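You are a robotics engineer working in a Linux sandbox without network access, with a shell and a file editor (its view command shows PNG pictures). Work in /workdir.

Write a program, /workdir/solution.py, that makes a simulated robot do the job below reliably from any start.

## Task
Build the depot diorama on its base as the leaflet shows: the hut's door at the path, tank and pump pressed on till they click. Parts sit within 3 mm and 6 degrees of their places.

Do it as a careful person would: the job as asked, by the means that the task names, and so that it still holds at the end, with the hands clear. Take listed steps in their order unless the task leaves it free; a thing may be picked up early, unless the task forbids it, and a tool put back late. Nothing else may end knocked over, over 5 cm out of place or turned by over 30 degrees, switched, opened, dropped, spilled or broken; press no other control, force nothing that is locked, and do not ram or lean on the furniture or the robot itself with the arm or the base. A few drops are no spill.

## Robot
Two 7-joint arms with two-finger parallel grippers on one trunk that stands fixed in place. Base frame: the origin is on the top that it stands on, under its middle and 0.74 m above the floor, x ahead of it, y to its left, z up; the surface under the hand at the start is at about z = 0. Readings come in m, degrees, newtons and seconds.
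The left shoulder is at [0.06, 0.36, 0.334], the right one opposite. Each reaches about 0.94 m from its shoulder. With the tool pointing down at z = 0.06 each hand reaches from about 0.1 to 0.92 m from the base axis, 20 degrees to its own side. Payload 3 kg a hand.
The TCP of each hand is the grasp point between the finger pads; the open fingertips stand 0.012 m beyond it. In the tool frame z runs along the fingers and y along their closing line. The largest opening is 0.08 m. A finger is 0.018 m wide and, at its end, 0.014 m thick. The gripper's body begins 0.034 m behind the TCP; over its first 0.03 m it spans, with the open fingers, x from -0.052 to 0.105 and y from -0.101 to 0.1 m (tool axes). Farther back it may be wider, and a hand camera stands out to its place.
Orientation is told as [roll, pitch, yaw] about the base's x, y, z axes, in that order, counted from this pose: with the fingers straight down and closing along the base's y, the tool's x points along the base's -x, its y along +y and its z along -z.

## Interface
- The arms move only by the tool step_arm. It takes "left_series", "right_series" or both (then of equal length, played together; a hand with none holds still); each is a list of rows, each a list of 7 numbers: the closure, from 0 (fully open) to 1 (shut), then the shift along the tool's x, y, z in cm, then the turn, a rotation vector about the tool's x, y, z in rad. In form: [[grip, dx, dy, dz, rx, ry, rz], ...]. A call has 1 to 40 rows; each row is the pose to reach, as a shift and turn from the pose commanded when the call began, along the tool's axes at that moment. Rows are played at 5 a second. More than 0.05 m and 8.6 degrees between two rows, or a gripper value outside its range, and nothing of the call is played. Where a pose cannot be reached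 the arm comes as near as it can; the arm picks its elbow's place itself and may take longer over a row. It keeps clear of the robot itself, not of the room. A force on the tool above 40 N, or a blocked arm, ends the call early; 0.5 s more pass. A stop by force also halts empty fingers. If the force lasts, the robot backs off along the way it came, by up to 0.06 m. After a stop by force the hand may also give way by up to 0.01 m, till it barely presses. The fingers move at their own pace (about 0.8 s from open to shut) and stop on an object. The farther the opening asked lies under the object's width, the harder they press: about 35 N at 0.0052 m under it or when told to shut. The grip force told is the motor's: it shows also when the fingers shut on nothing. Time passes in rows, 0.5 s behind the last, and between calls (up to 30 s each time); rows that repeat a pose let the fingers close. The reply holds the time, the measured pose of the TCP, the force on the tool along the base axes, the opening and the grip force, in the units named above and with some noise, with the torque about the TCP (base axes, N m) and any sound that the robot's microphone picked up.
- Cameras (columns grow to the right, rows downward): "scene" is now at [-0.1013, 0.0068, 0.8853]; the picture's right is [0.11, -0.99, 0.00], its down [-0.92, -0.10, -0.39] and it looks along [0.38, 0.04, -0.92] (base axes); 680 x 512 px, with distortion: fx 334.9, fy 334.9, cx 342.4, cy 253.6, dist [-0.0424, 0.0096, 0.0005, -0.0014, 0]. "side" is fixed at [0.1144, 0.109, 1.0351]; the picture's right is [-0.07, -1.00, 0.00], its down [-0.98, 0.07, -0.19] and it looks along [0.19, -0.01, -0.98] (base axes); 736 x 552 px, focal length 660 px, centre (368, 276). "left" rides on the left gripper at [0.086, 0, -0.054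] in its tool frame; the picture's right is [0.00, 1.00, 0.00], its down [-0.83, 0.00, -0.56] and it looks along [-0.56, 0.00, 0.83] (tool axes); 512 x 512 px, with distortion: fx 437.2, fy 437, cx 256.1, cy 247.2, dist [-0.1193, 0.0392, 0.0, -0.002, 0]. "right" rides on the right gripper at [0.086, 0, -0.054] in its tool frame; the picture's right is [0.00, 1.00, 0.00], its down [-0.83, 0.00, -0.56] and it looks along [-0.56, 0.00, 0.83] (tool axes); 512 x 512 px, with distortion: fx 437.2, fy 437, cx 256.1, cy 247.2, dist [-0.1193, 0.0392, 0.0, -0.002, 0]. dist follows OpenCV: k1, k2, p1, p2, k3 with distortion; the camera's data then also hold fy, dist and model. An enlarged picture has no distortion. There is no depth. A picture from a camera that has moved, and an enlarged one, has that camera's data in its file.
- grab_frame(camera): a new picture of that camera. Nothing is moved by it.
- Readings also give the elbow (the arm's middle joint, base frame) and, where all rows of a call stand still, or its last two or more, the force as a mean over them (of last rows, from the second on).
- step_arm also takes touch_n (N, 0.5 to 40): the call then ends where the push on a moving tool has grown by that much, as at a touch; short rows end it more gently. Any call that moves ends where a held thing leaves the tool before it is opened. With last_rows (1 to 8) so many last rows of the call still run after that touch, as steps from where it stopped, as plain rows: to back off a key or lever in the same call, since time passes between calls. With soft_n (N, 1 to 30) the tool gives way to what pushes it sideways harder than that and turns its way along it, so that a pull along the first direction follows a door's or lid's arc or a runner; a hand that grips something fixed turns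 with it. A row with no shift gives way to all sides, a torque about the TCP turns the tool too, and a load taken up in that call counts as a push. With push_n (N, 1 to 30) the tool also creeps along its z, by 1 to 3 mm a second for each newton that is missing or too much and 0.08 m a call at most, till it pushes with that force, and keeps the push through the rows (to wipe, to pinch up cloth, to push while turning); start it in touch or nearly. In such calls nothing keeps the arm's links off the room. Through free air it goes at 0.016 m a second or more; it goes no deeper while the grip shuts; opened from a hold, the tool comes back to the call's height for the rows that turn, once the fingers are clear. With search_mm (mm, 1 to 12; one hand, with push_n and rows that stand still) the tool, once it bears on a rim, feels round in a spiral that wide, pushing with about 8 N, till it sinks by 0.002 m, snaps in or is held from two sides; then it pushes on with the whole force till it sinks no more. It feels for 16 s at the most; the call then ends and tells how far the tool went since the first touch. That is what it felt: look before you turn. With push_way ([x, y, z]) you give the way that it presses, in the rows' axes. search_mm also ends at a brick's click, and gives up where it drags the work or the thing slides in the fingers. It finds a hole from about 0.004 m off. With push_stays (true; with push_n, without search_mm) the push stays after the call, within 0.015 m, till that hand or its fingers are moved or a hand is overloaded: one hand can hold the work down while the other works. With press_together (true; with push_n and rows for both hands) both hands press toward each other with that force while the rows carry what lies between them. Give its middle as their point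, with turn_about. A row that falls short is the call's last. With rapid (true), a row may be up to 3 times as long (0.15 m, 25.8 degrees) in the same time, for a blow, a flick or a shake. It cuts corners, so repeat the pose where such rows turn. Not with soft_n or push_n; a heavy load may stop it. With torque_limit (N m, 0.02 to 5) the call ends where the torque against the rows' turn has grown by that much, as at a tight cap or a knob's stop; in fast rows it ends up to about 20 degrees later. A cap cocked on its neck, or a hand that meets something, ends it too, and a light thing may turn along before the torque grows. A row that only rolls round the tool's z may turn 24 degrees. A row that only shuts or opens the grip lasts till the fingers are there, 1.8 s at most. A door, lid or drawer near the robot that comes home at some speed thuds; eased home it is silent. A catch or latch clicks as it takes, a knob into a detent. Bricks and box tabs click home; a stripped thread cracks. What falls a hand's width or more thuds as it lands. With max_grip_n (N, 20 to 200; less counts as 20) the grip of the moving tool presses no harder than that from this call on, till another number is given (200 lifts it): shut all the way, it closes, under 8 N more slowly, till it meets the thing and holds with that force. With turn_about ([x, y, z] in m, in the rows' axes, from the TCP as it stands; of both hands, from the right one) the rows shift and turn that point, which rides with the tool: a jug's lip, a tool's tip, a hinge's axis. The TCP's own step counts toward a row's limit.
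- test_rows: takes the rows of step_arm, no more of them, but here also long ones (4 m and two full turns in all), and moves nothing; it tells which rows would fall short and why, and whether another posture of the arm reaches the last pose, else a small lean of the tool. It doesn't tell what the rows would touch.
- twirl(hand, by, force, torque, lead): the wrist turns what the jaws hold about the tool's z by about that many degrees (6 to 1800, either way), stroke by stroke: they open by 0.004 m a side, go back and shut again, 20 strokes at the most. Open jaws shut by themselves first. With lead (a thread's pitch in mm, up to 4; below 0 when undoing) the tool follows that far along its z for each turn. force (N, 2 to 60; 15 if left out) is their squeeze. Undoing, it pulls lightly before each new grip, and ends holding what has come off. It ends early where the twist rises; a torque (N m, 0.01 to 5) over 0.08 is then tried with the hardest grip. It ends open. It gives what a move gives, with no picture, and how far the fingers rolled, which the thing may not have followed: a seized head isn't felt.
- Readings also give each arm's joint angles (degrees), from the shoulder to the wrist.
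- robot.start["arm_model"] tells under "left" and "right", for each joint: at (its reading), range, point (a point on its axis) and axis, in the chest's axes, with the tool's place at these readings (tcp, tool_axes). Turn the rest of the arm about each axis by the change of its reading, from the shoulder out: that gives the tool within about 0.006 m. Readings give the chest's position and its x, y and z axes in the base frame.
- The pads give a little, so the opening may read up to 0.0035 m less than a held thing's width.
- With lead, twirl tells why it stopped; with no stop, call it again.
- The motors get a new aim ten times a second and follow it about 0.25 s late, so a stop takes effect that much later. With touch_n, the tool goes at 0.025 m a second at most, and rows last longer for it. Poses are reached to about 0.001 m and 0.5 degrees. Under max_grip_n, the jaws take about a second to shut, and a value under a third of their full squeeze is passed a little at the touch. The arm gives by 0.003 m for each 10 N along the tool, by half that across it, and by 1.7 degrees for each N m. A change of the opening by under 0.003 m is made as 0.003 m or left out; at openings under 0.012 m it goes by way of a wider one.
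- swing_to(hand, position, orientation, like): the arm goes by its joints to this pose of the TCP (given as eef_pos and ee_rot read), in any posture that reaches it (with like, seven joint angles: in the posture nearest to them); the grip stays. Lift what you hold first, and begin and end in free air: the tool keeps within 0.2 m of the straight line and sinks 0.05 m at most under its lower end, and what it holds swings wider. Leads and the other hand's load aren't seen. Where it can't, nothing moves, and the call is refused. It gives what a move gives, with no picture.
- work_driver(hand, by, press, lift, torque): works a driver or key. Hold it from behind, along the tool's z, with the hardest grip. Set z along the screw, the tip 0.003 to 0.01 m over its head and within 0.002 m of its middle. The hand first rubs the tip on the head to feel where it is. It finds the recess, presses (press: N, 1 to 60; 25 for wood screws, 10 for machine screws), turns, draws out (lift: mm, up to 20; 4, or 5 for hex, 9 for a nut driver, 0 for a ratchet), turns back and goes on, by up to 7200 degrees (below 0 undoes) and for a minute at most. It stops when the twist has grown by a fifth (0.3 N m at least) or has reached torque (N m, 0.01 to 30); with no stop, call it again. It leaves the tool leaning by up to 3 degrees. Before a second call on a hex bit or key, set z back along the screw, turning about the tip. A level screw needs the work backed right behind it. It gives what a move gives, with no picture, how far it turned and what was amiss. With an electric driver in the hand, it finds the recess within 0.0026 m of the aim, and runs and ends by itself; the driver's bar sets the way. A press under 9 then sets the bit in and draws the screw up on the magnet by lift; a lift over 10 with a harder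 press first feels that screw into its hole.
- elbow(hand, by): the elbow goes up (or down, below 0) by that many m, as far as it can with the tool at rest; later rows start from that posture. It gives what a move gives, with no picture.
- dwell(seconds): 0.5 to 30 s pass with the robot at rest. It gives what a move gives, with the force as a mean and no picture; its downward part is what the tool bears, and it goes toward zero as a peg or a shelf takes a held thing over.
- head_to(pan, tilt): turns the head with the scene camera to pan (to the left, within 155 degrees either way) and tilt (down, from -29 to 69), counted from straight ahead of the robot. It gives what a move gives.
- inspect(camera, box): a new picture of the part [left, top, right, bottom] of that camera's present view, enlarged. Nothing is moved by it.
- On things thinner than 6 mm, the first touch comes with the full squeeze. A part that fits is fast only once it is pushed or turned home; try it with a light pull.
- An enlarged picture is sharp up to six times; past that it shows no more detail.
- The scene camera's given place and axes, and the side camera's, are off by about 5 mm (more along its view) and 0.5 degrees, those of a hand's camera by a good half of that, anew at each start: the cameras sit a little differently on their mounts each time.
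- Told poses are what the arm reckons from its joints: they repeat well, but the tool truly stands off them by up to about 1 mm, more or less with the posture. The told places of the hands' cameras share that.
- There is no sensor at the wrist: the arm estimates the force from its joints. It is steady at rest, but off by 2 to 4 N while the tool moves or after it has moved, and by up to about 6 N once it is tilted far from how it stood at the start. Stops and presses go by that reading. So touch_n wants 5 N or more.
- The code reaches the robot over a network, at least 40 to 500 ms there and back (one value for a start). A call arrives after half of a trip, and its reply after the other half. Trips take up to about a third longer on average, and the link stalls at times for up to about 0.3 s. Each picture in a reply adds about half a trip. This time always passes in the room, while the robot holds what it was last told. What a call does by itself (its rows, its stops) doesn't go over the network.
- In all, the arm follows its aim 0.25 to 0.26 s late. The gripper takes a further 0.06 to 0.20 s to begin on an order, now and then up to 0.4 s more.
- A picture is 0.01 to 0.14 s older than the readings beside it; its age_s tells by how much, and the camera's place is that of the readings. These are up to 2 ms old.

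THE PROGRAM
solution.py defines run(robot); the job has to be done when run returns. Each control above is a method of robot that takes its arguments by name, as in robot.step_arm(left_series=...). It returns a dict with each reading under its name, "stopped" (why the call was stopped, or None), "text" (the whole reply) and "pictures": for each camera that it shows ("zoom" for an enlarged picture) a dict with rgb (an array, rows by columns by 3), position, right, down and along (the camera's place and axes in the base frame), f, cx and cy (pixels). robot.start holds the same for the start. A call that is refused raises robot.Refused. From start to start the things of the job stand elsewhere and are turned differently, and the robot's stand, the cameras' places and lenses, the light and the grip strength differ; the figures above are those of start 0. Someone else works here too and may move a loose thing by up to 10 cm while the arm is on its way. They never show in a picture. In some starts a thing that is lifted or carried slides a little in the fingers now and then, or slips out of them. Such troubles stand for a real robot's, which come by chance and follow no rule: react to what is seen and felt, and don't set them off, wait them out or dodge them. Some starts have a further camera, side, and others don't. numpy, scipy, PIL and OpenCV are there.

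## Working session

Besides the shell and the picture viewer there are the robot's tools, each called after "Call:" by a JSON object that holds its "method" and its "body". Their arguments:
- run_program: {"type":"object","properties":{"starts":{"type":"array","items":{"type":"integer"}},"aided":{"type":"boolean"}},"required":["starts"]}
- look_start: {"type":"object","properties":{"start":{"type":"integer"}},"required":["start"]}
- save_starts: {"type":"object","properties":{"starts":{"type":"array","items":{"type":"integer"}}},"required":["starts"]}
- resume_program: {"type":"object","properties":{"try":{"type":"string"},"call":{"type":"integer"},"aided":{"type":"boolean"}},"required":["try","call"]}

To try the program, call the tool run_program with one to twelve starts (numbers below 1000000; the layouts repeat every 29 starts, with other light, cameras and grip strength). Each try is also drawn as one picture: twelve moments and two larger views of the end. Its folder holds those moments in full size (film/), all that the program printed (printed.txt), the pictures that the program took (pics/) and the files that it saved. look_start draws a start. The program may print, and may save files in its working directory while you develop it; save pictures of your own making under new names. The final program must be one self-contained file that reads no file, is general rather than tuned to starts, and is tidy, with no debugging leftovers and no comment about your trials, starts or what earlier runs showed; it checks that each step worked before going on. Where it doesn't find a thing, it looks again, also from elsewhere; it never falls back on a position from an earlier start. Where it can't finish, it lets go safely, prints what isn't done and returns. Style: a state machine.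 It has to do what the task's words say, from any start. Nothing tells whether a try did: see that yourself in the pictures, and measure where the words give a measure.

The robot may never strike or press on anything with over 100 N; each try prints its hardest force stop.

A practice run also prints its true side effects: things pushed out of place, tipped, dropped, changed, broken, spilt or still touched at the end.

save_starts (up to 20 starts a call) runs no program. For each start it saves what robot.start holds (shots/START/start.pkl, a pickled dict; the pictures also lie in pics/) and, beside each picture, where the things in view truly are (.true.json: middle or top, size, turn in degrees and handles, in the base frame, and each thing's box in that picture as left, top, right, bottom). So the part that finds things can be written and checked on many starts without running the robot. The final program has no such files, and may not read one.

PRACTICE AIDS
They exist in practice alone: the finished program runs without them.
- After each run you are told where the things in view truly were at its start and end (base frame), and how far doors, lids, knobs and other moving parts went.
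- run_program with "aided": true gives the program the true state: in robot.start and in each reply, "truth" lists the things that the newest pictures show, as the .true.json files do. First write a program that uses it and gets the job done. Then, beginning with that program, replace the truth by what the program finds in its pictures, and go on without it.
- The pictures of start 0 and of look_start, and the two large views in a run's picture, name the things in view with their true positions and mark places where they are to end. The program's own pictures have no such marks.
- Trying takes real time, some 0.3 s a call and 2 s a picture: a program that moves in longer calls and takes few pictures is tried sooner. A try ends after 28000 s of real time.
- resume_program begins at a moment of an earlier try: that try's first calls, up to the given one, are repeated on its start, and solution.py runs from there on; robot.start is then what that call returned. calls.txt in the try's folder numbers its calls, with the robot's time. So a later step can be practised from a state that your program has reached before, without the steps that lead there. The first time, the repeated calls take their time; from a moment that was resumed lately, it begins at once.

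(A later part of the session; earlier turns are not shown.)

```bash
cd /workdir; cat src/i_plan.py
```

```text
# ------------------------------------------------- grips and how to use them

NEVER = np.inf
# Where a part can be gripped: point (mm), closing line, width (mm), and the costs to seat it and to offer it so.
HOLDS = {
    **{kind: [((0, 0, 42), Y, 5, 0, NEVER), ((0, 0, 49), Y, 5, 0.4, NEVER), ((half - 18, 0, 46), Y, 5, 1.5, NEVER),
              ((half - 8, 0, 40), Y, 5, NEVER, 0), ((half - 11, 0, 28), Z, 56, NEVER, 1)]
       for kind, half in zip(WALLS, (47, 31, 47))},
    'base': [((HUT[0] + 50, HUT[1] - 34, 56), line, 14, 0, NEVER) for line in (X, Y)],
    'roof': [((0, 0, 40), Y, 22, 0, NEVER), ((0, 0, 45), X, 22, 0.2, NEVER), ((0, 0, 49.5), X, 22, 1, NEVER),
             ((0, 0, -2), Y, 61, NEVER, 1)],
    'pipe': [((0, 0, 23), Y, 10, 0, NEVER), ((0, 0, 20), Y, 10, 0.1, NEVER), ((0, 0, 17), Y, 10, 0.3, NEVER),
             ((0, 0, 11), Y, 10, NEVER, 0), ((0, 0, 4), Y, 10, NEVER, 1), ((0, 0, 35), Y, 16.4, 0.7, NEVER),
             ((0, 0, 20.5), Z, 41, NEVER, NEVER)],
    'trestle': [((0, 0, 78), Y, 46, 0, NEVER), ((13, 0, 79), Y, 46, 0.5, NEVER), ((17, 0, 55), Y, 39.8, 3, 1),
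                ((17, 0, 35), Y, 39.8, NEVER, 0), ((17, 0, 12), Y, 39.8, NEVER, 0.3)],
    'tank': [((0, 0, 21), Y, 45, 0, NEVER), ((0, 0, 31), Y, 46, 0.6, NEVER), ((0, 0, 6), Y, 45, NEVER, 0)],
    'pump': [((0, 0, 21), Y, 17.3, 0, NEVER), ((0, 0, 15), Y, 17.3, 0.3, 0), ((0, 0, 31), Y, 18.8, 0.3, NEVER),
             ((0, 0, 37), Y, 18.8, 0.8, NEVER), ((0, 0, 46), Y, 15.6, NEVER, NEVER), ((0, 0, 3), Y, 20.4, NEVER, 0.5),
             ((0, 0, 25.5), Z, 51, NEVER, NEVER)],
    'tree': [((0, 0, 99.5), Y, 21.6, 0, 0.5), ((0, 0, 27), Y, 9.8, 1, 0), ((0, 0, 12), Y, 9.8, NEVER, 0.5)],
    'pole': [((0, 0, 119), Y, 7, 0, NEVER), ((0, 0, 100), Y, 7.2, 0.5, NEVER), ((0, 0, 70), Y, 7.4, 0.3, 0)],
    'fence': [((0, 0, 37), Y, 4.8, 0, NEVER), ((0, 0, 42), Y, 4.8, 0.3, NEVER), ((12, 0, 38), Y, 4.8, 0.5, NEVER),
              ((28, 0, 40), Y, 6, 1.5, 0), ((0, 0, 38), X, 74, 2, NEVER), ((0, 0, 24), X, 74, NEVER, 0.3),
              ((14, 0, 32.5), Z, 29, NEVER, 0.8)],
}
STEADY = ('roof', 'tank', 'pump', 'trestle')  # parts that stand safely without a holder
# The ways in which a part may be put down to be gripped anew, with their costs.
RESTS = {kind: [(*lies[0], 1)] * (kind not in ('roof', 'tank')) + [(Y, 0, 0 if kind in STEADY else 10)]
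         for kind, lies in LIES.items()}
FINGERTIP = np.array([(side * x, 0, z) for side in (-1, 1) for x, z in ((9, -6), (9, 9), (6.5, 12.3))]) * MM
TIP_LENGTH = FINGERTIP[:, 2].max()
MEETING = (0.38, 0, 0.3)  # where one hand passes a part to the other
ALOFT = 0.2  # the height above which the table doesn't hamper a hand
FAIR_COST, MOST_COST = 4.5, 22  # of a move that is good enough, and of the worst that is tried
ELBOW_ROOM = 0.2  # how near a neighbour may be in the hand's way
CAUTIONS = (1, 0.75, 0.5)  # shares of the usual margins, for when these leave no move


def alike(tool, rival):
    """Whether two poses of the tool are nearly the same."""
    return np.all(np.less(gap(tool, rival), (0.008, 12)))


def lean_cost(tools):
    """A cost for tools that lean; near the table also for a slanting closing line and a camera that hangs low."""
    lean = np.degrees(np.arccos(np.clip(-tools[..., 2, 2], -1, 1)))
    roll = np.degrees(np.arcsin(np.minimum(np.abs(tools[..., 2, 1]), 1)))
    lowest = (tools[..., 2, :3] @ HAND_CORNERS.T).min(-1) + tools[..., 2, 3]
    low = lean / 90 + (lean / 60) ** 3 + (roll / 14) ** 2 + 0.6 * np.maximum(-tools[..., 2, 0], 0)
    return np.where(tools[..., 2, 3] > ALOFT, np.where(lean > 115, np.inf, (lean / 90) ** 2),
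                    np.where((lean > 82) | (roll > 33) | (lowest < 4 * MM), np.inf, low))


def sides(skin, margin, behind):
    """How far points in the tool's frame stand out to either finger, between the pads or so far behind them."""
    x, y, z = skin.T
    y = y[(np.abs(x) < 9 * MM + margin) & (np.abs(y) < 0.055) & (z < 12 * MM + margin) & (z > -6 * MM - behind)]
    return np.array([-y.min(initial=0), y.max(initial=0)])


class Grip:
    """The tool's pose on a part, the width between its pads, and the width that its fingers have to pass."""

    def __init__(self, solid, pose):
        skin = apply(inverse(pose), solid.skin)
        self.pose, self.width, self.girth = pose, 2 * sides(skin, 0, 0).max(), 2 * sides(skin, 3 * MM, 1).max()
        self.lopsided = np.ptp(sides(skin, 0, 0))
        shanks = hand_boxes(self.width, self.width)[[-5, -4, -2, -1]]
        self.possible = (self.girth < FULL_OPENING - 4 * MM
                         and box_gap(HAND_BOXES, skin) > 3 * MM and box_gap(shanks, skin) > 0)


class Stop:
    """The hand where it takes or leaves a part, with its postures there, backed off empty, and lifted with the part."""

    def __init__(self, tool, opening, postures, cost):
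        self.tool, self.opening, self.cost = tool, opening, cost
        self.posture, self.empty, self.laden = postures


class Move:
    """One hand takes a part and brings it to a goal: its seat, the other hand, or a rest on the table."""

    def __init__(self, purpose, hand, grip, take, leave, goal, cost):
        self.purpose, self.hand, self.grip, self.cost = purpose, hand, grip, cost
        self.take, self.leave, self.goal = take, leave, goal


class Goals:
    """Poses that a part may be brought to for one purpose, their costs, and from how high it is lowered there."""

    def __init__(self, purpose, lift, choices):
        self.purpose, self.lift, self.spurned = purpose, lift, []
        self.costs = np.array([cost for cost, _ in choices], float)
        self.poses = np.reshape([pose for _, pose in choices], (-1, 4, 4))

    def strike(self, pose):
        self.costs[np.all(self.poses == pose, (1, 2))] = np.inf

    def spurns(self, grip):
        return any(alike(grip, spurned) for spurned in self.spurned)


class Planner:
    """Chooses the hand and the grip that bring a part to its seat, by way of a rest if need be."""

    def __init__(self, rig, room, part, step, barred, offer=None, ignored=(), caution=1.0):
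        """barred lists (hand, tool) that have failed; offer is the move by which a hand holds the part out.

        caution scales the margins that the arm and the hand keep.
        """
        self.rig, self.room, self.part, self.step, self.barred, self.caution = rig, room, part, step, barred, caution
        self.rooms, self.stops = {}, {}
        if offer is None:
            self.obstacles = Obstacles(room, (part, *ignored))
            self.spaces = {hand: Space(rig, hand, self.obstacles, PARK[other(hand)]) for hand in HANDS}
        else:
            giver = apply(offer.leave.tool, hand_skin(offer.grip.width, offer.leave.opening))
            self.obstacles = Obstacles(room, (part,), [giver])
            self.spaces = {other(offer.hand): Space(rig, other(offer.hand), self.obstacles, offer.leave.posture)}

    def grips(self, pose, goals):
        """(least cost of the move, cost, the part's pose once gripped, tool on it, width) for a part that lies so."""
        kind, found = self.part.kind, []
        poses = pose @ symmetries(kind, 15)
        lying = abs(pose[2, 2]) < 0.5 and pose[2, 3] < ALOFT
        if lying and not FOLDS[kind]:
            poses = poses @ turn(Z, np.degrees(np.arctan2(pose[2, 1], pose[2, 0])))
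        pliant = (lying and not FOLDS[kind]) or (kind == 'roof' and not self.part.held)
        for point, line, width, to_seat, to_offer in HOLDS[kind]:
            cost = {'seat': to_seat, 'offer': to_offer, 'rest': min(to_seat, to_offer, 2)}[goals.purpose]
            point, along = np.multiply(point, MM), X if line is Z else -Z
            square = frame(np.c_[np.cross(line, along), line, along])
            gripped, extras = self.squeezed(poses, point, line) if pliant else (poses, 0)
            flips = () if cost is NEVER else (0, 180) if point[0] or line is Z else (0,)
            tilts = [0] if line is Z and not FOLDS[kind] else np.arange(-180, 180, 7.5)
            for tilt, flip in itertools.product(tilts, flips):
                grip = shift(*point) @ turn(line, tilt) @ square @ turn(Z, flip) @ shift(z=-3 * MM)
                costs = cost + extras + lean_cost(gripped @ grip)
                later = (lean_cost(goals.poses @ grip) + goals.costs).min(initial=np.inf)
                found += [(c + later, c, p, grip, width * MM) for c, p in zip(costs, gripped) if c + later < np.inf]
        return sorted(found, key=lambda option: option[0])

    def rough_grips(self, pose):
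        """Like grips, but across the part anywhere and from any side: such a grip only serves to shift it."""
        solid, found = self.part.solid, []
        x, y = pose[:2, np.linalg.norm(pose[:2, :3], axis=0).argmax()]
        middle = shift(*apply(pose, solid.centre)) @ turn(Z, np.degrees(np.arctan2(y, x)))
        yaws, asides = range(0, 360, 90 if self.part.kind in FLAT else 15), np.linspace(-0.75, 0.75, 13) * solid.radius
        for yaw, aside, tilt in itertools.product(yaws, asides, (-26, -20, -12, 0, 12, 24, 35, 44)):
            tool = middle @ turn(Z, yaw) @ frame(DOWN, aside * X) @ turn(Y, tilt) @ shift(z=-3 * MM)
            grip = Grip(solid, inverse(pose) @ tool)
            cost = lean_cost(tool) + (grip.girth - grip.width + grip.lopsided) / (2 * MM) + abs(aside) / 0.02
            found += [(cost, cost, pose, grip.pose, grip.width)] * bool(grip.width > 4 * MM and grip.lopsided < 8 * MM)
        return sorted(found, key=lambda option: option[0])

    def squeezed(self, poses, point, line):
        """The poses into which closing fingers can turn a part that lies loose, and their costs."""
        axis, pivot = poses[0, :3, 2], apply(poses[0], point)
        if line is Z:
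            return about(pivot, swing_onto(axis, axis * [1, 1, 0])) @ poses, 5 * abs(axis[2])
        skews = np.array([0, -12, 12, -24, 24, -36, 36])
        costs = (skews / 16) ** 2 + np.abs(skews) * self.part.solid.radius
        return np.vstack([about(pivot, turn(Z, skew)) @ poses for skew in skews]), np.repeat(costs, len(poses))

    def off_floor(self, tool, width):
        """A tool slid up along its pads till the fingertips clear the floor, and how far they then pass its aim."""
        tips = apply(tool, np.vstack([FINGERTIP + side * (width / 2 + y) * Y for side in (-1, 1) for y in (0, 0.018)]))
        up = unit(Z - tool[2, 1] * tool[:3, 1])
        rise = max((self.room.level(tips) + 1.3 * MM - tips[:, 2]).max(), 0) / up[2]
        return shift(*up * rise) @ tool, ((FINGERTIP - 3 * MM * Z) @ tool[:3, :3].T @ -up).max() - rise

    def hand_room(self, tool, grip, lift):
        """The opening with which the hand fits in at a pose, and a cost for the tightness; or None."""
        corners, least = apply(tool, HAND_CORNERS), 4 * MM * self.caution
        body = min((corners[:, 2] - self.room.level(corners)).min(), self.obstacles.to_wall(corners).min())
        if body < least:
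            return None
        near = self.obstacles.near(apply(tool, -0.07 * Z), 0.17)
        near = apply(inverse(tool), near[near[:, 2] > self.room.level(tool[:3, 3]) + 0.8 * MM])
        swept = np.array([[0, 0, -BACK_OFF], [0, 0, 0]])
        for share in (0, 0.5, 1) if tool[2, 2] > -0.99 else (0,):
            body = body > least and min(body, box_gap(HAND_BOXES + swept, near - tool[2, :3] * lift * share))
        for play in (6 * MM, 4 * MM, 2.5 * MM, 1.3 * MM) if body > least else ():
            opening = min(grip.girth + 2 * play, FULL_OPENING)
            fingers = hand_boxes(grip.width, opening)[len(HAND_BOXES):] + swept
            if box_gap(fingers, near, 3 * MM) > min(0.6 * play, 2 * MM) * self.caution:
                return opening, 120 * max(0.016 - body, 0) + max(3 * MM / play - 0.7, 0)
        return None

    def stop(self, hand, tool, grip, lift):
        """How a hand would stand at a pose, or None if it can't."""
        key, lift = (tool.round(4).tobytes(), self.caution), lift - LIFT * (1 - self.caution)
        if np.linalg.norm(apply(tool, -TOOL_LENGTH * Z) - self.rig.arms[hand].shoulder) > 0.8:
            return None
        if key not in self.rooms:
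            self.rooms[key] = self.hand_room(tool, grip, lift)
        if (hand, key) not in self.stops:
            self.stops[hand, key] = self.rooms[key] and self.stand(hand, tool, lift, *self.rooms[key])
        return self.stops[hand, key]

    def stand(self, hand, tool, lift, opening, tightness):
        """The stop at a pose in the easiest posture from which the arm can back off and lift, or None."""
        space, shares, least = self.spaces[hand], np.linspace(0.25, 1, 4), 0.012 * self.caution
        failures = sum(h == hand and alike(t, tool) for h, t in self.barred)
        for posture, cost in list(zip(*space.postures(tool, least=least)))[:12:int(3 * self.caution)]:
            empty = space.arm.follow(posture, [tool @ shift(z=-BACK_OFF * share) for share in shares])
            laden = space.arm.follow(posture, [shift(z=lift * share) @ tool for share in shares])
            if empty is not None and laden is not None and space.gaps(np.r_[empty, laden])[0].min() > least:
                cost += tightness + 2 * failures + 6 * max(0.2 - space.arm.spare(np.r_[empty, laden]).min(), 0)
                return Stop(tool, opening, (posture, empty[-1], laden[-1]), cost)
        return None

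    def best_leave(self, hand, grip, goals, bound=np.inf):
        """(cost, stop, goal) of the cheapest of the goals that a hand can reach with a grip."""
        best = bound, None, None
        tools = goals.poses @ grip.pose
        costs = lean_cost(tools) + goals.costs
        for k in np.argsort(costs, kind='stable')[:40]:
            stop = self.stop(hand, tools[k], grip, goals.lift) if costs[k] + 0.25 < best[0] else None
            if stop and costs[k] + stop.cost < best[0]:
                best = costs[k] + stop.cost, stop, goals.poses[k]
        return best

    def best_move(self, pose, goals, bound, hands=HANDS):
        """The cheapest move of the part from a pose to one of the goals, or None if none is under the bound."""
        best, options = None, self.rough_grips(pose) if goals.purpose == 'shift' else self.grips(pose, goals)
        for least, cost, gripped, grip, width in options[:1500]:
            if least + 0.6 >= bound:
                break
            tool, bite = self.off_floor(gripped @ grip, width)
            shallow = 0 if FOLDS[self.part.kind] else 1.5 * max(3 - bite / MM, 0)
            least, cost = least + shallow, cost + shallow
            grip = Grip(self.part.solid, inverse(gripped) @ tool) if bite > 0.8 * MM else None
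            if grip is None or not grip.possible or goals.spurns(grip.pose):
                continue
            if abs(grip.width - width) > max(1.3 * MM, 3 * SLACK[self.part.kind]):
                continue
            before = Grip(self.part.solid, inverse(pose) @ tool)
            before.width = grip.width
            for hand in sorted(self.spaces.keys() & hands):
                take = self.stop(hand, tool, before, LIFT)
                if take and least + take.cost + 0.25 < bound:
                    more, leave, goal = self.best_leave(hand, grip, goals, bound - cost - take.cost)
                    if leave:
                        bound = cost + take.cost + more
                        best = Move(goals.purpose, hand, grip, take, leave, goal, bound)
        return best

    def open_places(self, *shunned):
        """(cost, place, level) of open places on the table or a board, away from shunned points."""
        solid, middle = self.part.solid, self.room.base.centre[1]
        spots = lattice((0.12, middle - 0.55), (0.56, middle + 0.45), 0.02).reshape(-1, 2) @ np.eye(2, 3)
        levels = self.room.level(spots[:, None] + lathe([(solid.radius + 0.015, 0)], sides=8))
        tall = self.obstacles.points[self.obstacles.points[:, 2] > 0.011]
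        room = cKDTree(tall[:, :2]).query(spots[:, :2])[0]
        reaches = np.array([np.linalg.norm((spots - s.arm.shoulder)[:, :2], axis=1) for s in self.spaces.values()])
        costs = 20 * np.maximum(0.13 - room, 0) + 6 * np.maximum(np.abs(reaches - 0.48) - 0.14, 0).sum(0)
        costs[(np.ptp(levels, axis=1) > 0) | (room < 0.7 * solid.radius + 0.015)] = np.inf
        for point in shunned:
            costs[np.linalg.norm(spots - point, axis=1) < ELBOW_ROOM] = np.inf
        for _ in range(4):
            k = costs.argmin()
            if costs[k] < np.inf:
                yield costs[k], spots[k], levels[k, 0]
            costs[np.linalg.norm(spots - spots[k], axis=1) < 0.12] = np.inf

    def rests(self, *shunned):
        """The part lying or standing in an open place."""
        kind = self.part.kind
        ways = [(cost, turn(Z, yaw) @ turn(axis, angle) @ roll) for axis, angle, cost in RESTS[kind]
                for roll in (symmetries(kind, 90) if angle else [np.eye(4)]) for yaw in range(0, 360, 45)]
        return Goals('rest', LIFT, [(cost + more, set_on(self.part.solid, way, place, level))
                                    for cost, place, level in self.open_places(*shunned) for more, way in ways])

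    def shifts(self, pose):
        """The part in an open place, tilted as in a pose."""
        attitude = frame(pose[:3, :3])
        return Goals('shift', LIFT, [(cost, set_on(self.part.solid, turn(Z, yaw) @ attitude, place, level + MM))
                                     for cost, place, level in self.open_places() for yaw in range(0, 360, 45)])

    def seats(self):
        """The part on its seat in each turn that looks alike, and short of it for a grip that leaves no room."""
        seat, depth = self.room.named(self.step.support).pose @ self.step.seat, self.step.depth
        return Goals('seat', depth + LIFT, [(cost, shift(z=depth * short) @ seat @ twin)
                                            for short, cost in ((0, 0), (0.25, 2), (0.5, 3))
                                            for twin in symmetries(self.part.kind, 30)])

    def offers(self, giver):
        """The part in the air between the arms, with its top toward the hand that is to take it."""
        lean, centred = X if giver == 'left' else -X, shift(*-self.part.solid.centre)
        yaws = range(0, 360, 90 if FOLDS[self.part.kind] else 45)
        return Goals('offer', LIFT, [((tilt / 90) ** 2, shift(*MEETING) @ turn(lean, tilt) @ turn(Z, yaw) @ centred)
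                                     for tilt in (15, 45, 75) for yaw in yaws])

    def takeover(self, offer, bound):
        """The cheapest move by which the other hand seats a part that is held out, or None."""
        after = Planner(self.rig, self.room, self.part, self.step, self.barred, offer, caution=self.caution)
        return after.best_move(offer.goal, self.seats(), bound)

    def handover(self, pose, bound):
        """The cheapest move that holds the part out so that the other hand can seat it, or None."""
        best = None
        for giver in HANDS:
            offers, taker = self.offers(giver), self.rig.arms[other(giver)]
            near = np.linalg.norm(self.seats().poses[0, :2, 3] - taker.shoulder[:2]) < 0.85
            for attempt in range(8 * near):
                move = self.best_move(pose, offers, bound - 1, [giver])
                if move is None:
                    break
                then = self.takeover(move, bound - move.cost)
                if then:
                    move.cost += then.cost
                    best, bound = move, move.cost
                    break
                offers.strike(move.goal)
                offers.spurned += [move.grip.pose] * (attempt > 1)
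        return best

    def onward(self, pose, bound):
        """The move that seats the part from a pose, or hands it over if that is easier; or None."""
        direct = self.best_move(pose, self.seats(), min(bound, 3 * FAIR_COST))
        if len(self.spaces) < 2 or (direct and direct.cost < FAIR_COST):
            return direct
        return self.handover(pose, direct.cost if direct else bound) or direct

    def by_way_of(self, goals, rival=None):
        """A move to one of the goals from which the part goes on more easily than by a rival move, else that one."""
        fallback, bound = rival, rival.cost if rival else MOST_COST + FAIR_COST
        for _ in range(4):
            move = self.best_move(self.part.pose, goals, bound - FAIR_COST)
            if move is None or self.onward(move.goal, bound - move.cost):
                return move or fallback
            fallback = fallback or move
            goals.strike(move.goal)
        return fallback

    def plan(self):
        """The next move for the part, or None."""
        best = self.onward(self.part.pose, MOST_COST)
        if len(self.spaces) < 2 or (best and best.cost < 2 * FAIR_COST):
            return best
        return self.by_way_of(self.rests(), best)

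    def shifting(self):
        """The move that takes the part as it lies to an open place, or None."""
        return self.by_way_of(self.shifts(self.part.pose))

    def clearing(self):
        """A loose neighbour that keeps the hands from the part, and the move that stands it aside; or None."""
        for thing in self.room.parts:
            near = thing.found and np.linalg.norm(thing.centre - self.part.centre) < ELBOW_ROOM
            if not near or thing is self.part or thing.built or thing.kind not in STEADY:
                continue
            if Planner(self.rig, self.room, self.part, self.step, self.barred, None, [thing], self.caution).plan():
                mover = Planner(self.rig, self.room, thing, self.step, self.barred, caution=self.caution)
                rests = mover.rests(self.part.centre)
                rests.costs += 5 * (rests.poses[:, 2, 2] < 0.9)
                move = mover.best_move(thing.pose, rests, MOST_COST)
                if move:
                    return thing, move
        return None

    def delivery(self, planned, grip):
        """The move for a part as it truly sits in the hand: as planned if it can be, else the next best; or None."""
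        hand = planned.hand
        kept, offers = lambda: Goals(planned.purpose, LIFT, [(0, planned.goal)]), lambda: self.offers(hand)
        choices = {'seat': (self.seats, offers), 'offer': (offers,), None: ()}.get(planned.purpose, (kept,))
        choices += (self.rests, lambda: self.shifts(frame(DOWN) @ inverse(grip.pose)))
        for make, caution in itertools.product(choices, CAUTIONS):
            goals, self.caution = make(), caution
            goals.costs += 1.5 * np.any(goals.poses != planned.goal, (1, 2))
            for _ in range(6):
                cost, leave, goal = self.best_leave(hand, grip, goals)
                move = Move(goals.purpose, hand, grip, planned.take, leave, goal, cost)
                if leave and (goals.purpose != 'offer' or self.takeover(move, MOST_COST)):
                    return move
                goals.strike(goal)
        return None

    def stroking(self, purpose, strokes, leans):
        """The cheapest move that sets shut fingertips on a point and takes them along a way; or None.

        strokes lists (cost, point, way), and leans lists (cost, degrees).
        """
        tries = [(cost + more, shift(*point) @ turn(Z, yaw) @ turn(Y, lean) @ frame(DOWN, TIP_LENGTH * Z), way)
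                 for cost, point, way in strokes for more, lean in leans for yaw in range(0, 360, 30)]
        best, bound, shut = None, np.inf, Grip(self.part.solid, shift(x=1))
        for (cost, tool, way), hand in itertools.product(cheapest(tries, 6000), HANDS):
            if cost + 0.5 > bound:
                break
            stops = (self.stop(hand, shift(*way * share) @ tool, shut, LIFT) for share in (0, 0.5, 1))
            stops = list(itertools.takewhile(bool, stops))
            if len(stops) == 3 and cost + max(stop.cost for stop in stops) < bound:
                bound = cost + max(stop.cost for stop in stops)
                best = Move(purpose, hand, shut, stops[0], stops[-1], shift(*way) @ self.part.pose, bound)
        return best

    def pressing(self):
        """The move that sets shut fingertips on top of the part, or None."""
        top = apply(self.part.pose, self.part.solid.high[2] * Z)
        return self.stroking('press', [(0, top, np.zeros(3))], [(lean / 5, lean) for lean in (0, 15, 30)])

    def crowding(self, place):
        """How much the things round a place hem a hand in."""
        points = self.obstacles.near(place, 0.25)
        points = points[points[:, 2] > self.room.level(place) + 0.012] - place
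        free = np.linalg.norm(points[:, :2], axis=1) - 0.6 * np.minimum(points[:, 2], 0.12)
        sectors = (np.arctan2(points[:, 1], points[:, 0]) * 4 / np.pi).round() % 8
        gaps = [free[sectors == k].min(initial=1) for k in range(8)] + [self.obstacles.to_wall(place) - 0.07] * 3
        return sum((max(0.11 - room, 0) / 0.05) ** 2 for room in gaps)

    def ways_free(self, skin):
        """Straight ways along which the part, with its skin where it is, can slide without meeting anything."""
        skin = skin + 2 * MM * Z
        least = self.room.overlap(self.part, skin, 0) + 0.002
        for heading in lathe([(1, 0)], sides=24):
            for length in np.arange(0.005, 0.07, 0.005):
                if self.room.overlap(self.part, skin + heading * length, 0) > least:
                    break
                if length > 0.018:
                    yield heading * length

    def dragging(self):
        """The move by which the fingertips drag the part, as it lies, to where it has more room; or None."""
        skin, centre = apply(self.part.pose, self.part.solid.skin), self.part.centre
        around = cKDTree(skin[:, :2]).query_ball_point(skin[:, :2], 5 * MM)
        tops = skin[skin[:, 2] > [skin[near, 2].max() - 2.5 * MM for near in around]]
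        tops = tops[np.unique(np.round(tops / 0.02), axis=0, return_index=True)[1]]
        ways = [(self.crowding(centre + way), way) for way in self.ways_free(skin)]
        strokes = [(cost + 30 * np.linalg.norm((top - centre - unit(way) * 0.01)[:2]), top, way)
                   for cost, way in cheapest(ways, 40) for top in tops]
        return self.stroking('drag', strokes, [(abs(lean) / 20, lean) for lean in (0, 20, -20, 35, 50)])
```

```bash
cd /workdir; cat src/g_room.py; cat dev/why3.py dev/resume.py dev/debug.py
```

```text
# --------------------------------------------------------- what stands where

PARTS = ('window wall', 'end wall', 'end wall', 'door wall', 'roof', 'tank', 'tree', 'trestle', 'pump', 'pipe',
         'pole', 'fence', 'fence')
FLAT = WALLS + ('fence',)
SLACK = {**dict.fromkeys(SOLIDS, 0.3 * MM), **dict.fromkeys(WALLS + ('base',), 0.0), 'tree': MM, 'leaflet': MM}
# Poses that a fit doesn't find by itself: a lean in a holder, and a shift by which edges fall on one another.
LEANS = [turn(X, angle) for angle in (-6, 6)]
VARIANTS = {**dict.fromkeys(WALLS + ('pole',), LEANS), 'fence': LEANS + [shift(x=x * MM) for x in (-7, -3.5, 3.5, 7)]}
KIT_RADIUS = 0.62  # how far from the base the kit is looked for
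ROLL_RADIUS = 0.45  # how far a fallen part may roll
TABLE_MIDDLE = np.array([0.35, 0.2, 0])  # where a search begins while nothing has been seen
BLIND_REACH = 0.66  # how far ahead the arms go while the wall hasn't been seen
SHARP = 3.5 * MM  # the most blur with which a hand sets out for a thing


class Thing:
    """A thing of the job where it was last seen; blur (m) is how far off that may be.

    It is known while it stays where it has been seen from near by; its haunt is the last such pose.
    """

    def __init__(self, kind):
        self.kind, self.solid = kind, SOLIDS[kind]
        self.host, self.local, self.blur = None, None, 1.0
        self.seen = self.known = self.held = self.built = False
        self.mirages, self.haunt = [], None

    @property
    def pose(self):
        return self.local if self.host is None else self.host.pose @ self.local

    @property
    def centre(self):
        return apply(self.pose, self.solid.centre)

    @property
    def found(self):
        return self.seen and (self.host is None or self.host.found)

    def refuted_at(self, place):
        return any(np.linalg.norm(place - mirage) < 0.03 for mirage in self.mirages)

    def rides(self, thing):
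        return self.host is not None and (self.host is thing or self.host.rides(thing))

    def put(self, pose, blur, host=None):
        self.local = pose if host is None else inverse(host.pose) @ pose
        self.host, self.blur, self.seen = host, blur, True
        if blur <= SHARP:
            self.known, self.haunt = True, pose

    def covers(self, points):
        """Which points lie over this fixture."""
        return np.all(np.abs(apply(inverse(self.pose), points)[..., :2]) < self.solid.high[:2], -1)


def view_error(view, point):
    """How far a view may misplace what it shows at a point."""
    return 0.5 * MM + np.linalg.norm(point - view.eye) * (0.007 if view.camera.name in HANDS else 0.014)


def flat_on_table(pose):
    return shift(z=-pose[2, 3]) @ about(pose[:3, 3], swing_onto(pose[:3, 2], Z)) @ pose


def shown_share(solid, pose, eye, around, view=None):
    """How much of a body is in sight from an eye, and within a view's frame."""
    points = apply(pose, solid.sparse)
    free = trace(around, eye, unit(points - eye))[1] > np.linalg.norm(points - eye, axis=1) - 4 * MM
    return (free if view is None else free & view.shows(points)).mean()


def broadside(solid, pose, eye):
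    """How large a body looks from an eye, as a share of how large it can look."""
    areas = np.linalg.inv(np.cov(solid.skin[::10].T))
    sight = unit(apply(inverse(pose), eye) - solid.centre)
    return np.sqrt(sight @ areas @ sight / np.linalg.eigvalsh(areas)[-1])


def upended(solid):
    """The turn of a body end for end, in its own frame."""
    return about(solid.centre, turn(Y, 180))


def wrong_end(pose, view):
    """Whether a view shows the other end of the tank than a pose would: only its bottom has a dark bore."""
    sight = unit(apply(inverse(pose), view.eye))[2]
    rings = np.array([lathe([(radius, 35 * (sight > 0))], sides=16) for radius in (1, 4, 7, 14)]) * MM
    light = view.sample(view.project(apply(pose, rings))).mean(-1)
    plain = light[:-1].min() > 0.6 * light[-1].min()
    return abs(sight) > 0.5 and view.shows(apply(pose, rings)).all() and plain != (sight > 0)


class Room:
    """The things of the job, kept up to date by each new view."""

    def __init__(self, arms):
        self.stands = np.vstack([STAND + arm.shoulder * [1, 1, 0] for arm in arms.values()])
        self.things = [Thing(kind) for kind in FIXTURES + PARTS]
        self.heaps = np.zeros((0, 3))

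    @property
    def base(self):
        return self.things[0]

    @property
    def floors(self):
        return self.things[:3]

    @property
    def parts(self):
        return self.things[len(FIXTURES):]

    def loose(self, kind):
        """The part of a kind that is to be built in next: of two, the one that is harder to reach."""
        return min((t for t in self.parts if t.kind == kind and not t.built),
                   key=lambda t: cdist([t.centre], self.stands).min() if t.found else np.inf)

    def imagined(self, base_pose, steps):
        """The room as it would be with the base in a pose and these steps done."""
        room = copy.deepcopy(self, {id(solid): solid for solid in SOLIDS.values()})
        room.base.put(base_pose, MM)
        for step in steps:
            part = room.loose(step.kind)
            part.put(room.named(step.support).pose @ step.seat, MM)
            part.built = True
        return room

    def named(self, kind):
        return next(t for t in self.things if t.kind == kind)

    def missing(self):
        return [t for t in self.things if not (t.seen or t.held or t.built)]

    def bodies(self, *but):
        """(solid, pose) of the table and of all things that have been found, but these."""
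        return [(TABLE, np.eye(4))] + [(t.solid, t.pose) for t in self.things if t.found and t not in but]

    def wall(self):
        """A frame on the wall behind the kit, with y into it. The leaflet's back is at it, and the boards face it."""
        leaflet, boards = self.named('leaflet'), self.floors[1:]
        if leaflet.local is None:
            return shift(x=BLIND_REACH) @ turn(Z, -90)
        ahead = sum(t.pose[:3, 1] * np.sign(t.pose[0, 1]) for t in (leaflet, *boards) if t.local is not None)
        return shift(*apply(leaflet.pose, leaflet.solid.high[1] * Y)) @ swing_onto(Y, ahead * [1, 1, 0])

    def level(self, points):
        """The height of the table, board or base under points."""
        return np.max([np.zeros(np.shape(points)[:-1])]
                      + [t.covers(points) * (GROUND if t is self.base else BOARD_TOP) * MM
                         for t in self.floors if t.seen], axis=0)

    def levelled(self, thing, pose, within=4):
        """A pose tipped by up to so many degrees till the thing stands or lies flat on one floor; or None."""
        ups = pose[:3, :3] @ UPS[thing.kind].T
        up = ups[:, ups[2].argmax()]
        pose = about(apply(pose, thing.solid.centre), swing_onto(up, Z)) @ pose
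        points = apply(pose, thing.solid.outer)
        feet = self.level(points[points[:, 2] < points[:, 2].min() + MM])
        return pose if thing.kind in FIXTURES or (angle_between(up, Z) < within and not np.ptp(feet)) else None

    def settled(self, thing, pose, eye):
        """A pose slid along the line of sight till it rests on its floor, unless it is known to lie higher up."""
        flat = self.levelled(thing, pose)
        pose = pose if flat is None else flat
        points, centre = apply(pose, thing.solid.outer), apply(pose, thing.solid.centre)
        rise = (self.level(points) * (thing.kind not in FIXTURES) - points[:, 2]).max()
        aloft = thing.known and thing.kind not in FIXTURES and rise < -6 * MM
        return pose if aloft else shift(*(centre - eye) * rise / min(centre[2] - eye[2], -0.03)) @ pose

    def measure(self, thing, view, start, blur, solid=None):
        """Fits a resting thing in a view, from a pose that may be off by blur."""
        def fitted(pose):
            height, tilt = (1.5, 4) if self.levelled(thing, pose) is None else (0.4, error / 20 if fixture else 1)
            prior = leeway(blur / MM, max(height, error / 3), tilt, np.degrees(blur / solid.radius) + 3 * (not fixture))
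            resting = self.settled(thing, pose, view.eye)
            return fit_pose(solid, pose, [view], around, 1.5 * blur, prior, resting, slack=SLACK[thing.kind])

        solid, error, fixture = solid or thing.solid, view_error(view, start[:3, 3]) / MM, thing.kind in FIXTURES
        riders = [t for t in self.things if t.rides(thing) and t.seen and not t.held]
        around = self.bodies(thing, *riders) + [(t.solid, start @ inverse(thing.pose) @ t.pose) for t in riders]
        variants = [np.eye(4), *VARIANTS.get(thing.kind, ())] + [upended(thing.solid)] * bool(abs(start[2, 2]) < 0.9)
        fits = [fitted(start @ variant) for variant in variants]
        best = max(fits, key=lambda fit: fit.quality)
        if thing.kind == 'tank' and wrong_end(best.pose, view):
            return Fit(start)
        return best if best.beats(fits[0], 0.4) else fits[0]

    def accept(self, thing, pose, view):
        """Takes a pose that was seen in a view for a thing's own."""
        blur, first = view_error(view, pose[:3, 3]), thing.local is None
        if blur > SHARP:
            pose = self.settled(thing, pose, view.eye)
        on_base = self.base.seen and thing.kind not in FIXTURES and self.base.covers(pose[:3, 3])
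        thing.put(pose, blur, self.base if on_base else None)
        if first:
            self.stock(thing)

    def stock(self, board):
        """Takes parts that haven't been seen from near by to stand in their holders on a board."""
        for kind, x, y in HOLDERS.get(board.kind, ()):
            pose = board.pose @ shift(x * MM, y * MM, BOARD_TOP * MM)
            twins = [t for t in self.parts if t.kind == kind and t.host is not board]
            if not any(t.known and gap(t.pose, pose)[0] < 0.015 for t in twins):
                for part in [t for t in twins if t.haunt is None][:1]:
                    part.put(pose, 4 * MM, board)

    def review(self, view):
        """Checks things against a view: corrects those that are there, and strikes those that are gone."""
        for thing in self.things:
            if not thing.found or thing.held or thing.built:
                continue
            fixture, error = thing.kind in FIXTURES, view_error(view, thing.centre)
            tiny = thing.solid.radius < 22 * view.pixel_size(thing.centre)
            if not fixture and (tiny or view.camera.name not in HANDS):
                continue
            share = shown_share(thing.solid, thing.pose, view.eye, self.bodies(thing) + view.screens, view)
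            if share < (0.2 if fixture else 0.4):
                continue
            fit = self.measure(thing, view, thing.pose, thing.blur + error + MM)
            if fit.quality > 0.5:
                if thing is self.base and fit.quality > 0.6 and share > 0.35:
                    fit = self.calibrate(view, fit)
                if error < 2.5 * thing.blur:
                    self.accept(thing, fit.pose, view)
            elif share > 0.55 and not (thing.known and fit.quality > (0.2 if error > SHARP else 0.4)):
                if thing.blur > 2 * error and not thing.known:
                    self.refute(thing)
                thing.seen = thing.known = False

    def refute(self, thing):
        """Takes back a sighting from afar, and what was inferred from it."""
        thing.mirages.append(thing.centre)
        for doubtful in [t for t in self.things if t is thing or (t.rides(thing) and thing.haunt is None)]:
            doubtful.host, doubtful.local, doubtful.seen = None, doubtful.haunt, False

    def calibrate(self, view, fit):
        """Corrects a camera's mount by the base, which lies flat on the table."""
        before = view.pose
        view.camera.learn(view, self.base.solid, fit, flat_on_table(fit.pose), leeway(500, 0.6, 0.1, 90))
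        fit.pose = view.pose @ inverse(before) @ fit.pose
        return fit

    def overlap(self, thing, points, depth):
        """The share of a thing's points that lie so deep in another thing."""
        return max((solid.distance(apply(inverse(pose), points)) < -depth).mean() for solid, pose in self.bodies(thing))

    def vacant(self, thing, pose):
        """Whether no other thing is known to be where a part would be in a pose."""
        centre, points = apply(pose, thing.solid.centre), apply(pose, thing.solid.sparse)
        taken = any(np.linalg.norm(t.centre - centre) < 0.012
                    or (t.solid.distance(apply(inverse(t.pose), points)) < 3 * MM).mean() > 0.7
                    for t in self.parts if t.found and t is not thing)
        return thing.kind in FIXTURES or not (taken or self.overlap(thing, points, 3 * MM) > 0.15)

    def beyond(self, thing, points):
        """How far points lie outside the region where a thing can be."""
        circles = [(self.base.centre, KIT_RADIUS) if self.base.local is not None else (TABLE_MIDDLE, 0.9)]
        circles += [(thing.haunt[:3, 3], ROLL_RADIUS)] if thing.haunt is not None else []
        return np.min([np.linalg.norm(points[..., :2] - centre[:2], axis=-1) - radius for centre, radius in circles], 0)

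    def search(self, view, things):
        """Looks for missing things in a view, as they rest on a floor."""
        sketch = Sketch(view, self.bodies(), CELL) if things else None
        for thing in things:
            fixture, best = thing.kind in FIXTURES, Fit(None)
            solid = LOOKS[thing.kind] if thing.kind in HOLDERS and thing.local is None else None
            for pose in [] if thing.seen else sketch.candidates(thing.kind):
                centre = apply(pose, thing.solid.centre)
                refuted = view_error(view, centre) > SHARP and thing.refuted_at(centre)
                tiny = thing.solid.radius < 19 * view.pixel_size(centre)
                if refuted or tiny or best.quality > 0.85 or self.beyond(thing, centre) > 0:
                    continue
                fit = self.measure(thing, view, pose, 4 * MM + 0.03 * thing.solid.radius, solid)
                if fit.quality > best.quality and self.vacant(thing, fit.pose):
                    screens = view.screens + ([] if fixture else self.bodies())
                    best = fit if shown_share(thing.solid, fit.pose, view.eye, screens, view) > 0.3 else best
            if best.quality > (0.56 if fixture or thing.kind == 'tank' else 0.64):
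                self.accept(thing, best.pose, view)
                sketch.add([(t.solid, t.pose) for t in self.things if thing in (t, t.host)])

    def traces(self, part, view):
        """Places where a view shows a missing part's colours."""
        sketch = Sketch(view, self.bodies(), CELL)
        spots = sketch.likely_spots(part.kind, sketch.evidence(part.kind), 2, 0.35)
        return [view.on_level(pixel, level + 0.012) for pixel, level in spots]

    def puzzle_out(self, part, views, place):
        """Looks for a missing part near a place in views from several sides, however it may lean there."""
        def fitted(pose, reach, count):
            prior, slack = leeway(5, 5, 12, 12), SLACK[part.kind] + 0.5 * MM
            return fit_pose(part.solid, pose, views, self.bodies(), reach, prior, count=count, slack=slack)

        clues, best = [Clue(Sketch(view, self.bodies(), CELL), part.kind, place) for view in views], Fit(None)
        for pose in free_candidates(part.solid, clues, place):
            fit = fitted(pose, 8 * MM, 120) if best.quality < 0.65 else Fit(None)
            if fit.quality > 0.7 * best.quality:
                best = max(best, fitted(fit.pose, 3 * MM, 300), key=lambda fit: fit.quality)
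        if best.quality > 0.54 and best.points > 150 and self.vacant(part, best.pose):
            self.accept(part, best.pose, views[-1])

    def follow(self, support, views, reach):
        """Measures the base anew in views from near by, and a part on it that is to bear another."""
        base = self.base
        fit = fit_pose(base.solid, base.pose, views, self.bodies(base), reach, leeway(2, 0.6, 0.15, 0.5),
                       flat_on_table(base.pose), count=500)
        if fit.quality > 0.5:
            base.put(fit.pose, MM)
        elif fit.quality < 0.25 and fit.points > 60:
            base.seen = False
        if support is not base and base.seen:
            fit = fit_pose(support.solid, support.pose, views, self.bodies(support), reach, leeway(1, 0.3, 0.1, 1),
                           slack=SLACK[support.kind])
            if fit.quality > 0.5:
                support.put(fit.pose, MM, base)

    def seated(self, part, step, views):
        """Fits a part that should stand in its seat, or in the way to it. The first view shows its support."""
        support = self.named(step.support)
        self.follow(support, views[:1], 3 * MM)
        seat = min(support.pose @ step.seat @ symmetries(part.kind, 15), key=lambda pose: gap(pose, part.pose)[1])
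        fits = [fit_pose(part.solid, start, views, self.bodies(part), 3 * MM, leeway(0.6, free, 1, 1.5),
                         slack=SLACK[part.kind])
                for start, free in ((seat, 1), (shift(z=part.pose[2, 3] - seat[2, 3]) @ seat, 4))]
        fit = fits[int(fits[1].quality > fits[0].quality + 0.03)]
        if fit.quality > 0.45:
            part.put(fit.pose, MM, support)
        return fit

    def lose(self, part, pose):
        """Notes that a part has fallen from a pose."""
        centre = apply(pose, part.solid.centre)
        part.put(set_on(part.solid, frame(pose[:3, :3]), centre, self.level(centre)), SHARP)
        part.held = part.seen = part.known = False

    def note_clutter(self, view):
        """Takes large strange patches for heaps that grow toward their middles."""
        sketch = Sketch(view, self.bodies(), 6 * MM)
        clutter = sketch.clutter()
        inward = cv2.distanceTransform(clutter.astype(np.uint8), cv2.DIST_L2, 3)[clutter] / sketch.span(1.0)
        points = view.on_level(sketch.pixels(np.argwhere(clutter)[:, ::-1]), 0.01)
        points[:, 2] = np.minimum(0.012 + 0.45 * inward, 0.08)
        self.heaps = np.vstack([self.heaps, points])
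"""python3 dev/why3.py START:n ... : why a logged PLAN state has no grip"""
from why import *
from fits import load_state
def atseat(pl):
    g=pl.seats()
    for point,line,width,c,_ in HOLDS[pl.part.kind]:
        if c is NEVER: continue
        along=X if line is Z else -Z;sq=frame(np.c_[np.cross(line,along),line,along]);out=''
        for tilt,flip,k in itertools.product(np.arange(-75,76,7.5),(0,180) if point[0] else (0,),(-1,-2)):
            grip=Grip(pl.part.solid,shift(*np.multiply(point,MM))@turn(line,tilt)@sq@turn(Z,flip)@shift(z=-3*MM));T=g.poses[k]@grip.pose
            if not grip.possible or not pl.hand_room(T,grip,g.lift): continue
            out+=f' {tilt:.0f}/{flip//180}{-k}:'
            for h,sp in pl.spaces.items():
                q=sp.arm.solve(T);out+=h[0]+('-' if not len(q) else 'OK' if pl.stop(h,T,grip,g.lift) else f'{sp.gaps(q)[0].max()*1000:.0f}')
        print(' ',point,width,out[:300])
if __name__=='__main__':
    ims=[]
    for a in sys.argv[1:]:
        b=load_state(*a.split(':'));pl=b.planner();part=b.part;print(a,part.kind,show(part.pose),'base',show(b.room.base.pose))
        for g in (pl.seats(),pl.offers('left' if part.centre[1]>.1 else 'right'),pl.rests()): why(pl,part.pose,g)
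        if FOLDS[part.kind]: atseat(pl)
        ims+=[top(b.room,part.centre,.25),top(b.room,pl.seats().poses[0,:3,3],.3)]
    cv2.imwrite('/tmp/o.png',np.hstack(ims))
"""python3 dev/resume.py RUN n [steps] : builds solution.py to go on from a logged state; prints the call to resume at"""
import sys,re,glob,subprocess
r,n=sys.argv[1],int(sys.argv[2]);steps=int(sys.argv[3]) if len(sys.argv)>3 else 1
d=glob.glob(f'/workdir/runs/*{r}')[-1]
call=re.search(rf'^\[{n}\] .*call=(\d+)',open(d+'/log.txt').read(),re.M)[1]
open('/workdir/dev/tmp.py','w').write(f'''
def run(robot):
    b=start(robot,'{d}/state/{n:03d}.pkl');left={steps}
    for t in b.room.things:
        if t.haunt is not None and t.haunt.shape==(3,): t.haunt=shift(*t.haunt)
    try:
        while b.state is not None:
            b.state=b.advance();left-=b.state is State.CHOOSE
            if left==0: b.state=State.FINISH;left=-1
    except Exception: log(traceback.format_exc());print(traceback.format_exc()[-600:])
''')
subprocess.run(['python3','/workdir/dev/build.py','debug','dev/tmp.py'],cwd='/workdir');print(d,call)
# ---- practice-only layer
import pickle,time,os,sys,traceback
import warnings
np.set_printoptions(precision=2,suppress=True,linewidth=200)
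DBG=dict(n=0,calls=0,log=None,b=None)
def log(*a):
    print(*a,file=DBG['log'],flush=True)
def print(*a,_p=print,**k):
    _p(*a,**k)
    if DBG['log'] and not k: log('!!',*a)
    if DBG['log'] and sys.exc_info()[1] is not None and not isinstance(sys.exc_info()[1],Trouble): log(traceback.format_exc())
def show(P):
  with warnings.catch_warnings():
    warnings.simplefilter('ignore')
    return f"{(P[:3,3]*1000).round(2)} rpy{Rotation.from_matrix(P[:3,:3]).as_euler('xyz',degrees=True).round(2)}"
def twist(P):
    v=to_twist(P);return f"{(v[:3]*1000).round(2)}mm {np.degrees(v[3:]).round(2)}deg"
NAMES={id(s):k for k,s in list(LOOKS.items())+list(SOLIDS.items())}
def solid_of(k): return SOLIDS[k]
def step_of(i): return STEPS[i]
_red=Solid.__reduce_ex__
Solid.__reduce_ex__=lambda s,p:(solid_of,(NAMES[id(s)],)) if id(s) in NAMES else (Solid,(s.pieces,s.spacing/MM))
Step.__reduce_ex__=lambda s,p:(step_of,(STEPS.index(s),))
class Pick(pickle.Pickler):
    def persistent_id(self,o):
        if o is DBG['b'].rig.robot: return 'robot'
        if callable(o) and globals().get(getattr(o,'__name__',''))is o and getattr(o,'__module__',None)==Solid.__module__: return o.__name__
class Unpick(pickle.Unpickler):
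    def persistent_load(self,k): return DBG.get('robot') if k=='robot' else globals()[k]
def dump(o,name): Pick(open(name,'wb')).dump(o)
def undump(name): return Unpick(open(name,'rb')).load()
View.__getstate__=lambda v:{**v.__dict__,'image':None,'rgb':cv2.imencode('.png',v.rgb)[1]}
def _set(v,d): v.__dict__.update(d);v.rgb=cv2.imdecode(v.rgb,1);v.balance(d.get('used',np.ones(3)))
View.__setstate__=_set
_bal=View.balance
def bal(v,g): v.used=g;_bal(v,g)
View.balance=bal
_fit=fit_pose
def fit_pose(solid,start,views,around,reach,prior,anchor=None,**k):
    f=_fit(solid,start,views,around,reach,prior,anchor,**k);who=sys._getframe(1).f_code.co_name
    if who=='measure': who=sys._getframe(2).f_code.co_name
    if DBG['log'] and (who!='search' or f.quality>.5):
        d=offset_from(f.pose,start,solid.centre)
        log(f"    fit#{len(DBG['fits'])} {who} {NAMES.get(id(solid),'fingers')} q={f.quality:.2f} n={f.points} d={(d[:3]*1000).round(2)} {np.degrees(d[3:]).round(2)}")
        DBG['fits'].append(dict(solid=solid,start=start,views=views,eyes=[v.pose for v in views],around=around,reach=reach,prior=prior,anchor=anchor,k=k,pose=f.pose))
    return f
_call=Rig.call
def call(self,control,**a):
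    DBG['calls']+=1
    try: r=_call(self,control,**a)
    except Trouble as t: log('  REFUSED',control,t,np.round(a.get('like',0)),self.readings.get(a.get('hand','')+'_joint angles'));raise
    h=a.get('hand') or ('left' if 'left_series' in a else 'right' if 'right_series' in a else None)
    extra={k:v for k,v in r.items() if not k.startswith(('left_','right_','chest','head','left joints','right joints','taken','stopped in')) and k not in('clock','text','pictures','truth','stopped')}
    o={k:v for k,v in a.items() if k not in('left_series','right_series','position','orientation','like','hand','push_way')}
    s=f"  {DBG['calls']} {control} {o if o else ''}"
    if h:
        s+=f" {h[0]} {(self.tool(h)[:3,3]*1000).round(2)} F{self.force(h).round(1)} o{self.opening(h)*1000:.1f}"
        if 'like' in a: s+=f" dq{np.abs(np.subtract(a['like'],r[h+'_joint angles'])).max():.0f}"
        else: s+=f" rows{len(a[h+'_series'])} T{np.array(r[h+'_torque']).round(2)}"
    log(s,(r.get('stopped') or '').split('; the commanded')[0].replace('the force on the tool changed by as much as was asked','touch'),extra or '');return r
Rig.call=call
_adv=Builder.advance
def advance(self):
    n=DBG['n']=DBG['n']+1;DBG['fits']=[];dump((DBG['calls'],self),f'state/{n:03d}.pkl')
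    log(f"[{n}] {self.state.name} {self.part.kind if self.part else ''} call={DBG['calls']} t={self.rig.readings['clock']:.0f} cpu={time.process_time():.0f}")
    was=self.state;held=self.in_hand if was in(State.WITNESS,State.VERIFY) else None
    try: s=_adv(self)
    finally:
        if DBG['fits']: dump(DBG['fits'],f'state/{n:03d}_fits.pkl')
    m=self.move
    if was in(State.PLAN,State.CARRY) and m: log(f"    move {m.purpose} {m.hand} cost {m.cost:.1f} lean {angle_between(m.take.tool[:3,2],-Z):.0f}/{angle_between(m.leave.tool[:3,2],-Z):.0f} w{m.grip.width*1000:.1f} open{m.take.opening*1000:.0f} grip {show(m.grip.pose)}")
    if was in(State.RELEASE,State.CHECK) and self.part.local is not None: log('    on seat',twist(inverse(self.support.pose@self.step.seat)@self.part.pose),(np.array(self.step.misfit(inverse(self.support.pose)@self.part.pose))*[1000,1000,1]).round(1),self.felt_home)
    if was in(State.WITNESS,State.VERIFY) and self.crew.loads[self.hand]: log('    witness',twist(self.in_hand@inverse(held)),'foot',((self.in_hand-held)[:3,3]*1000).round(1))
    if was is State.INSERT: log(f'    shortfall {self.shortfall()*1000:.1f}')
    return s
Builder.advance=advance
def start(robot,resume=None):
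    os.makedirs('state',exist_ok=True);DBG['log']=open('log.txt','w');DBG['robot']=robot
    if resume:
        DBG['calls'],b=undump(resume);b.rig.readings.update({k:v for k,v in robot.start.items() if k!='pictures'})
    else: b=Builder(robot)
    DBG['b']=b;return b
def run(robot):
    b=start(robot)
    try: b.run()
    except Exception: log(traceback.format_exc());print(traceback.format_exc()[-600:])
```

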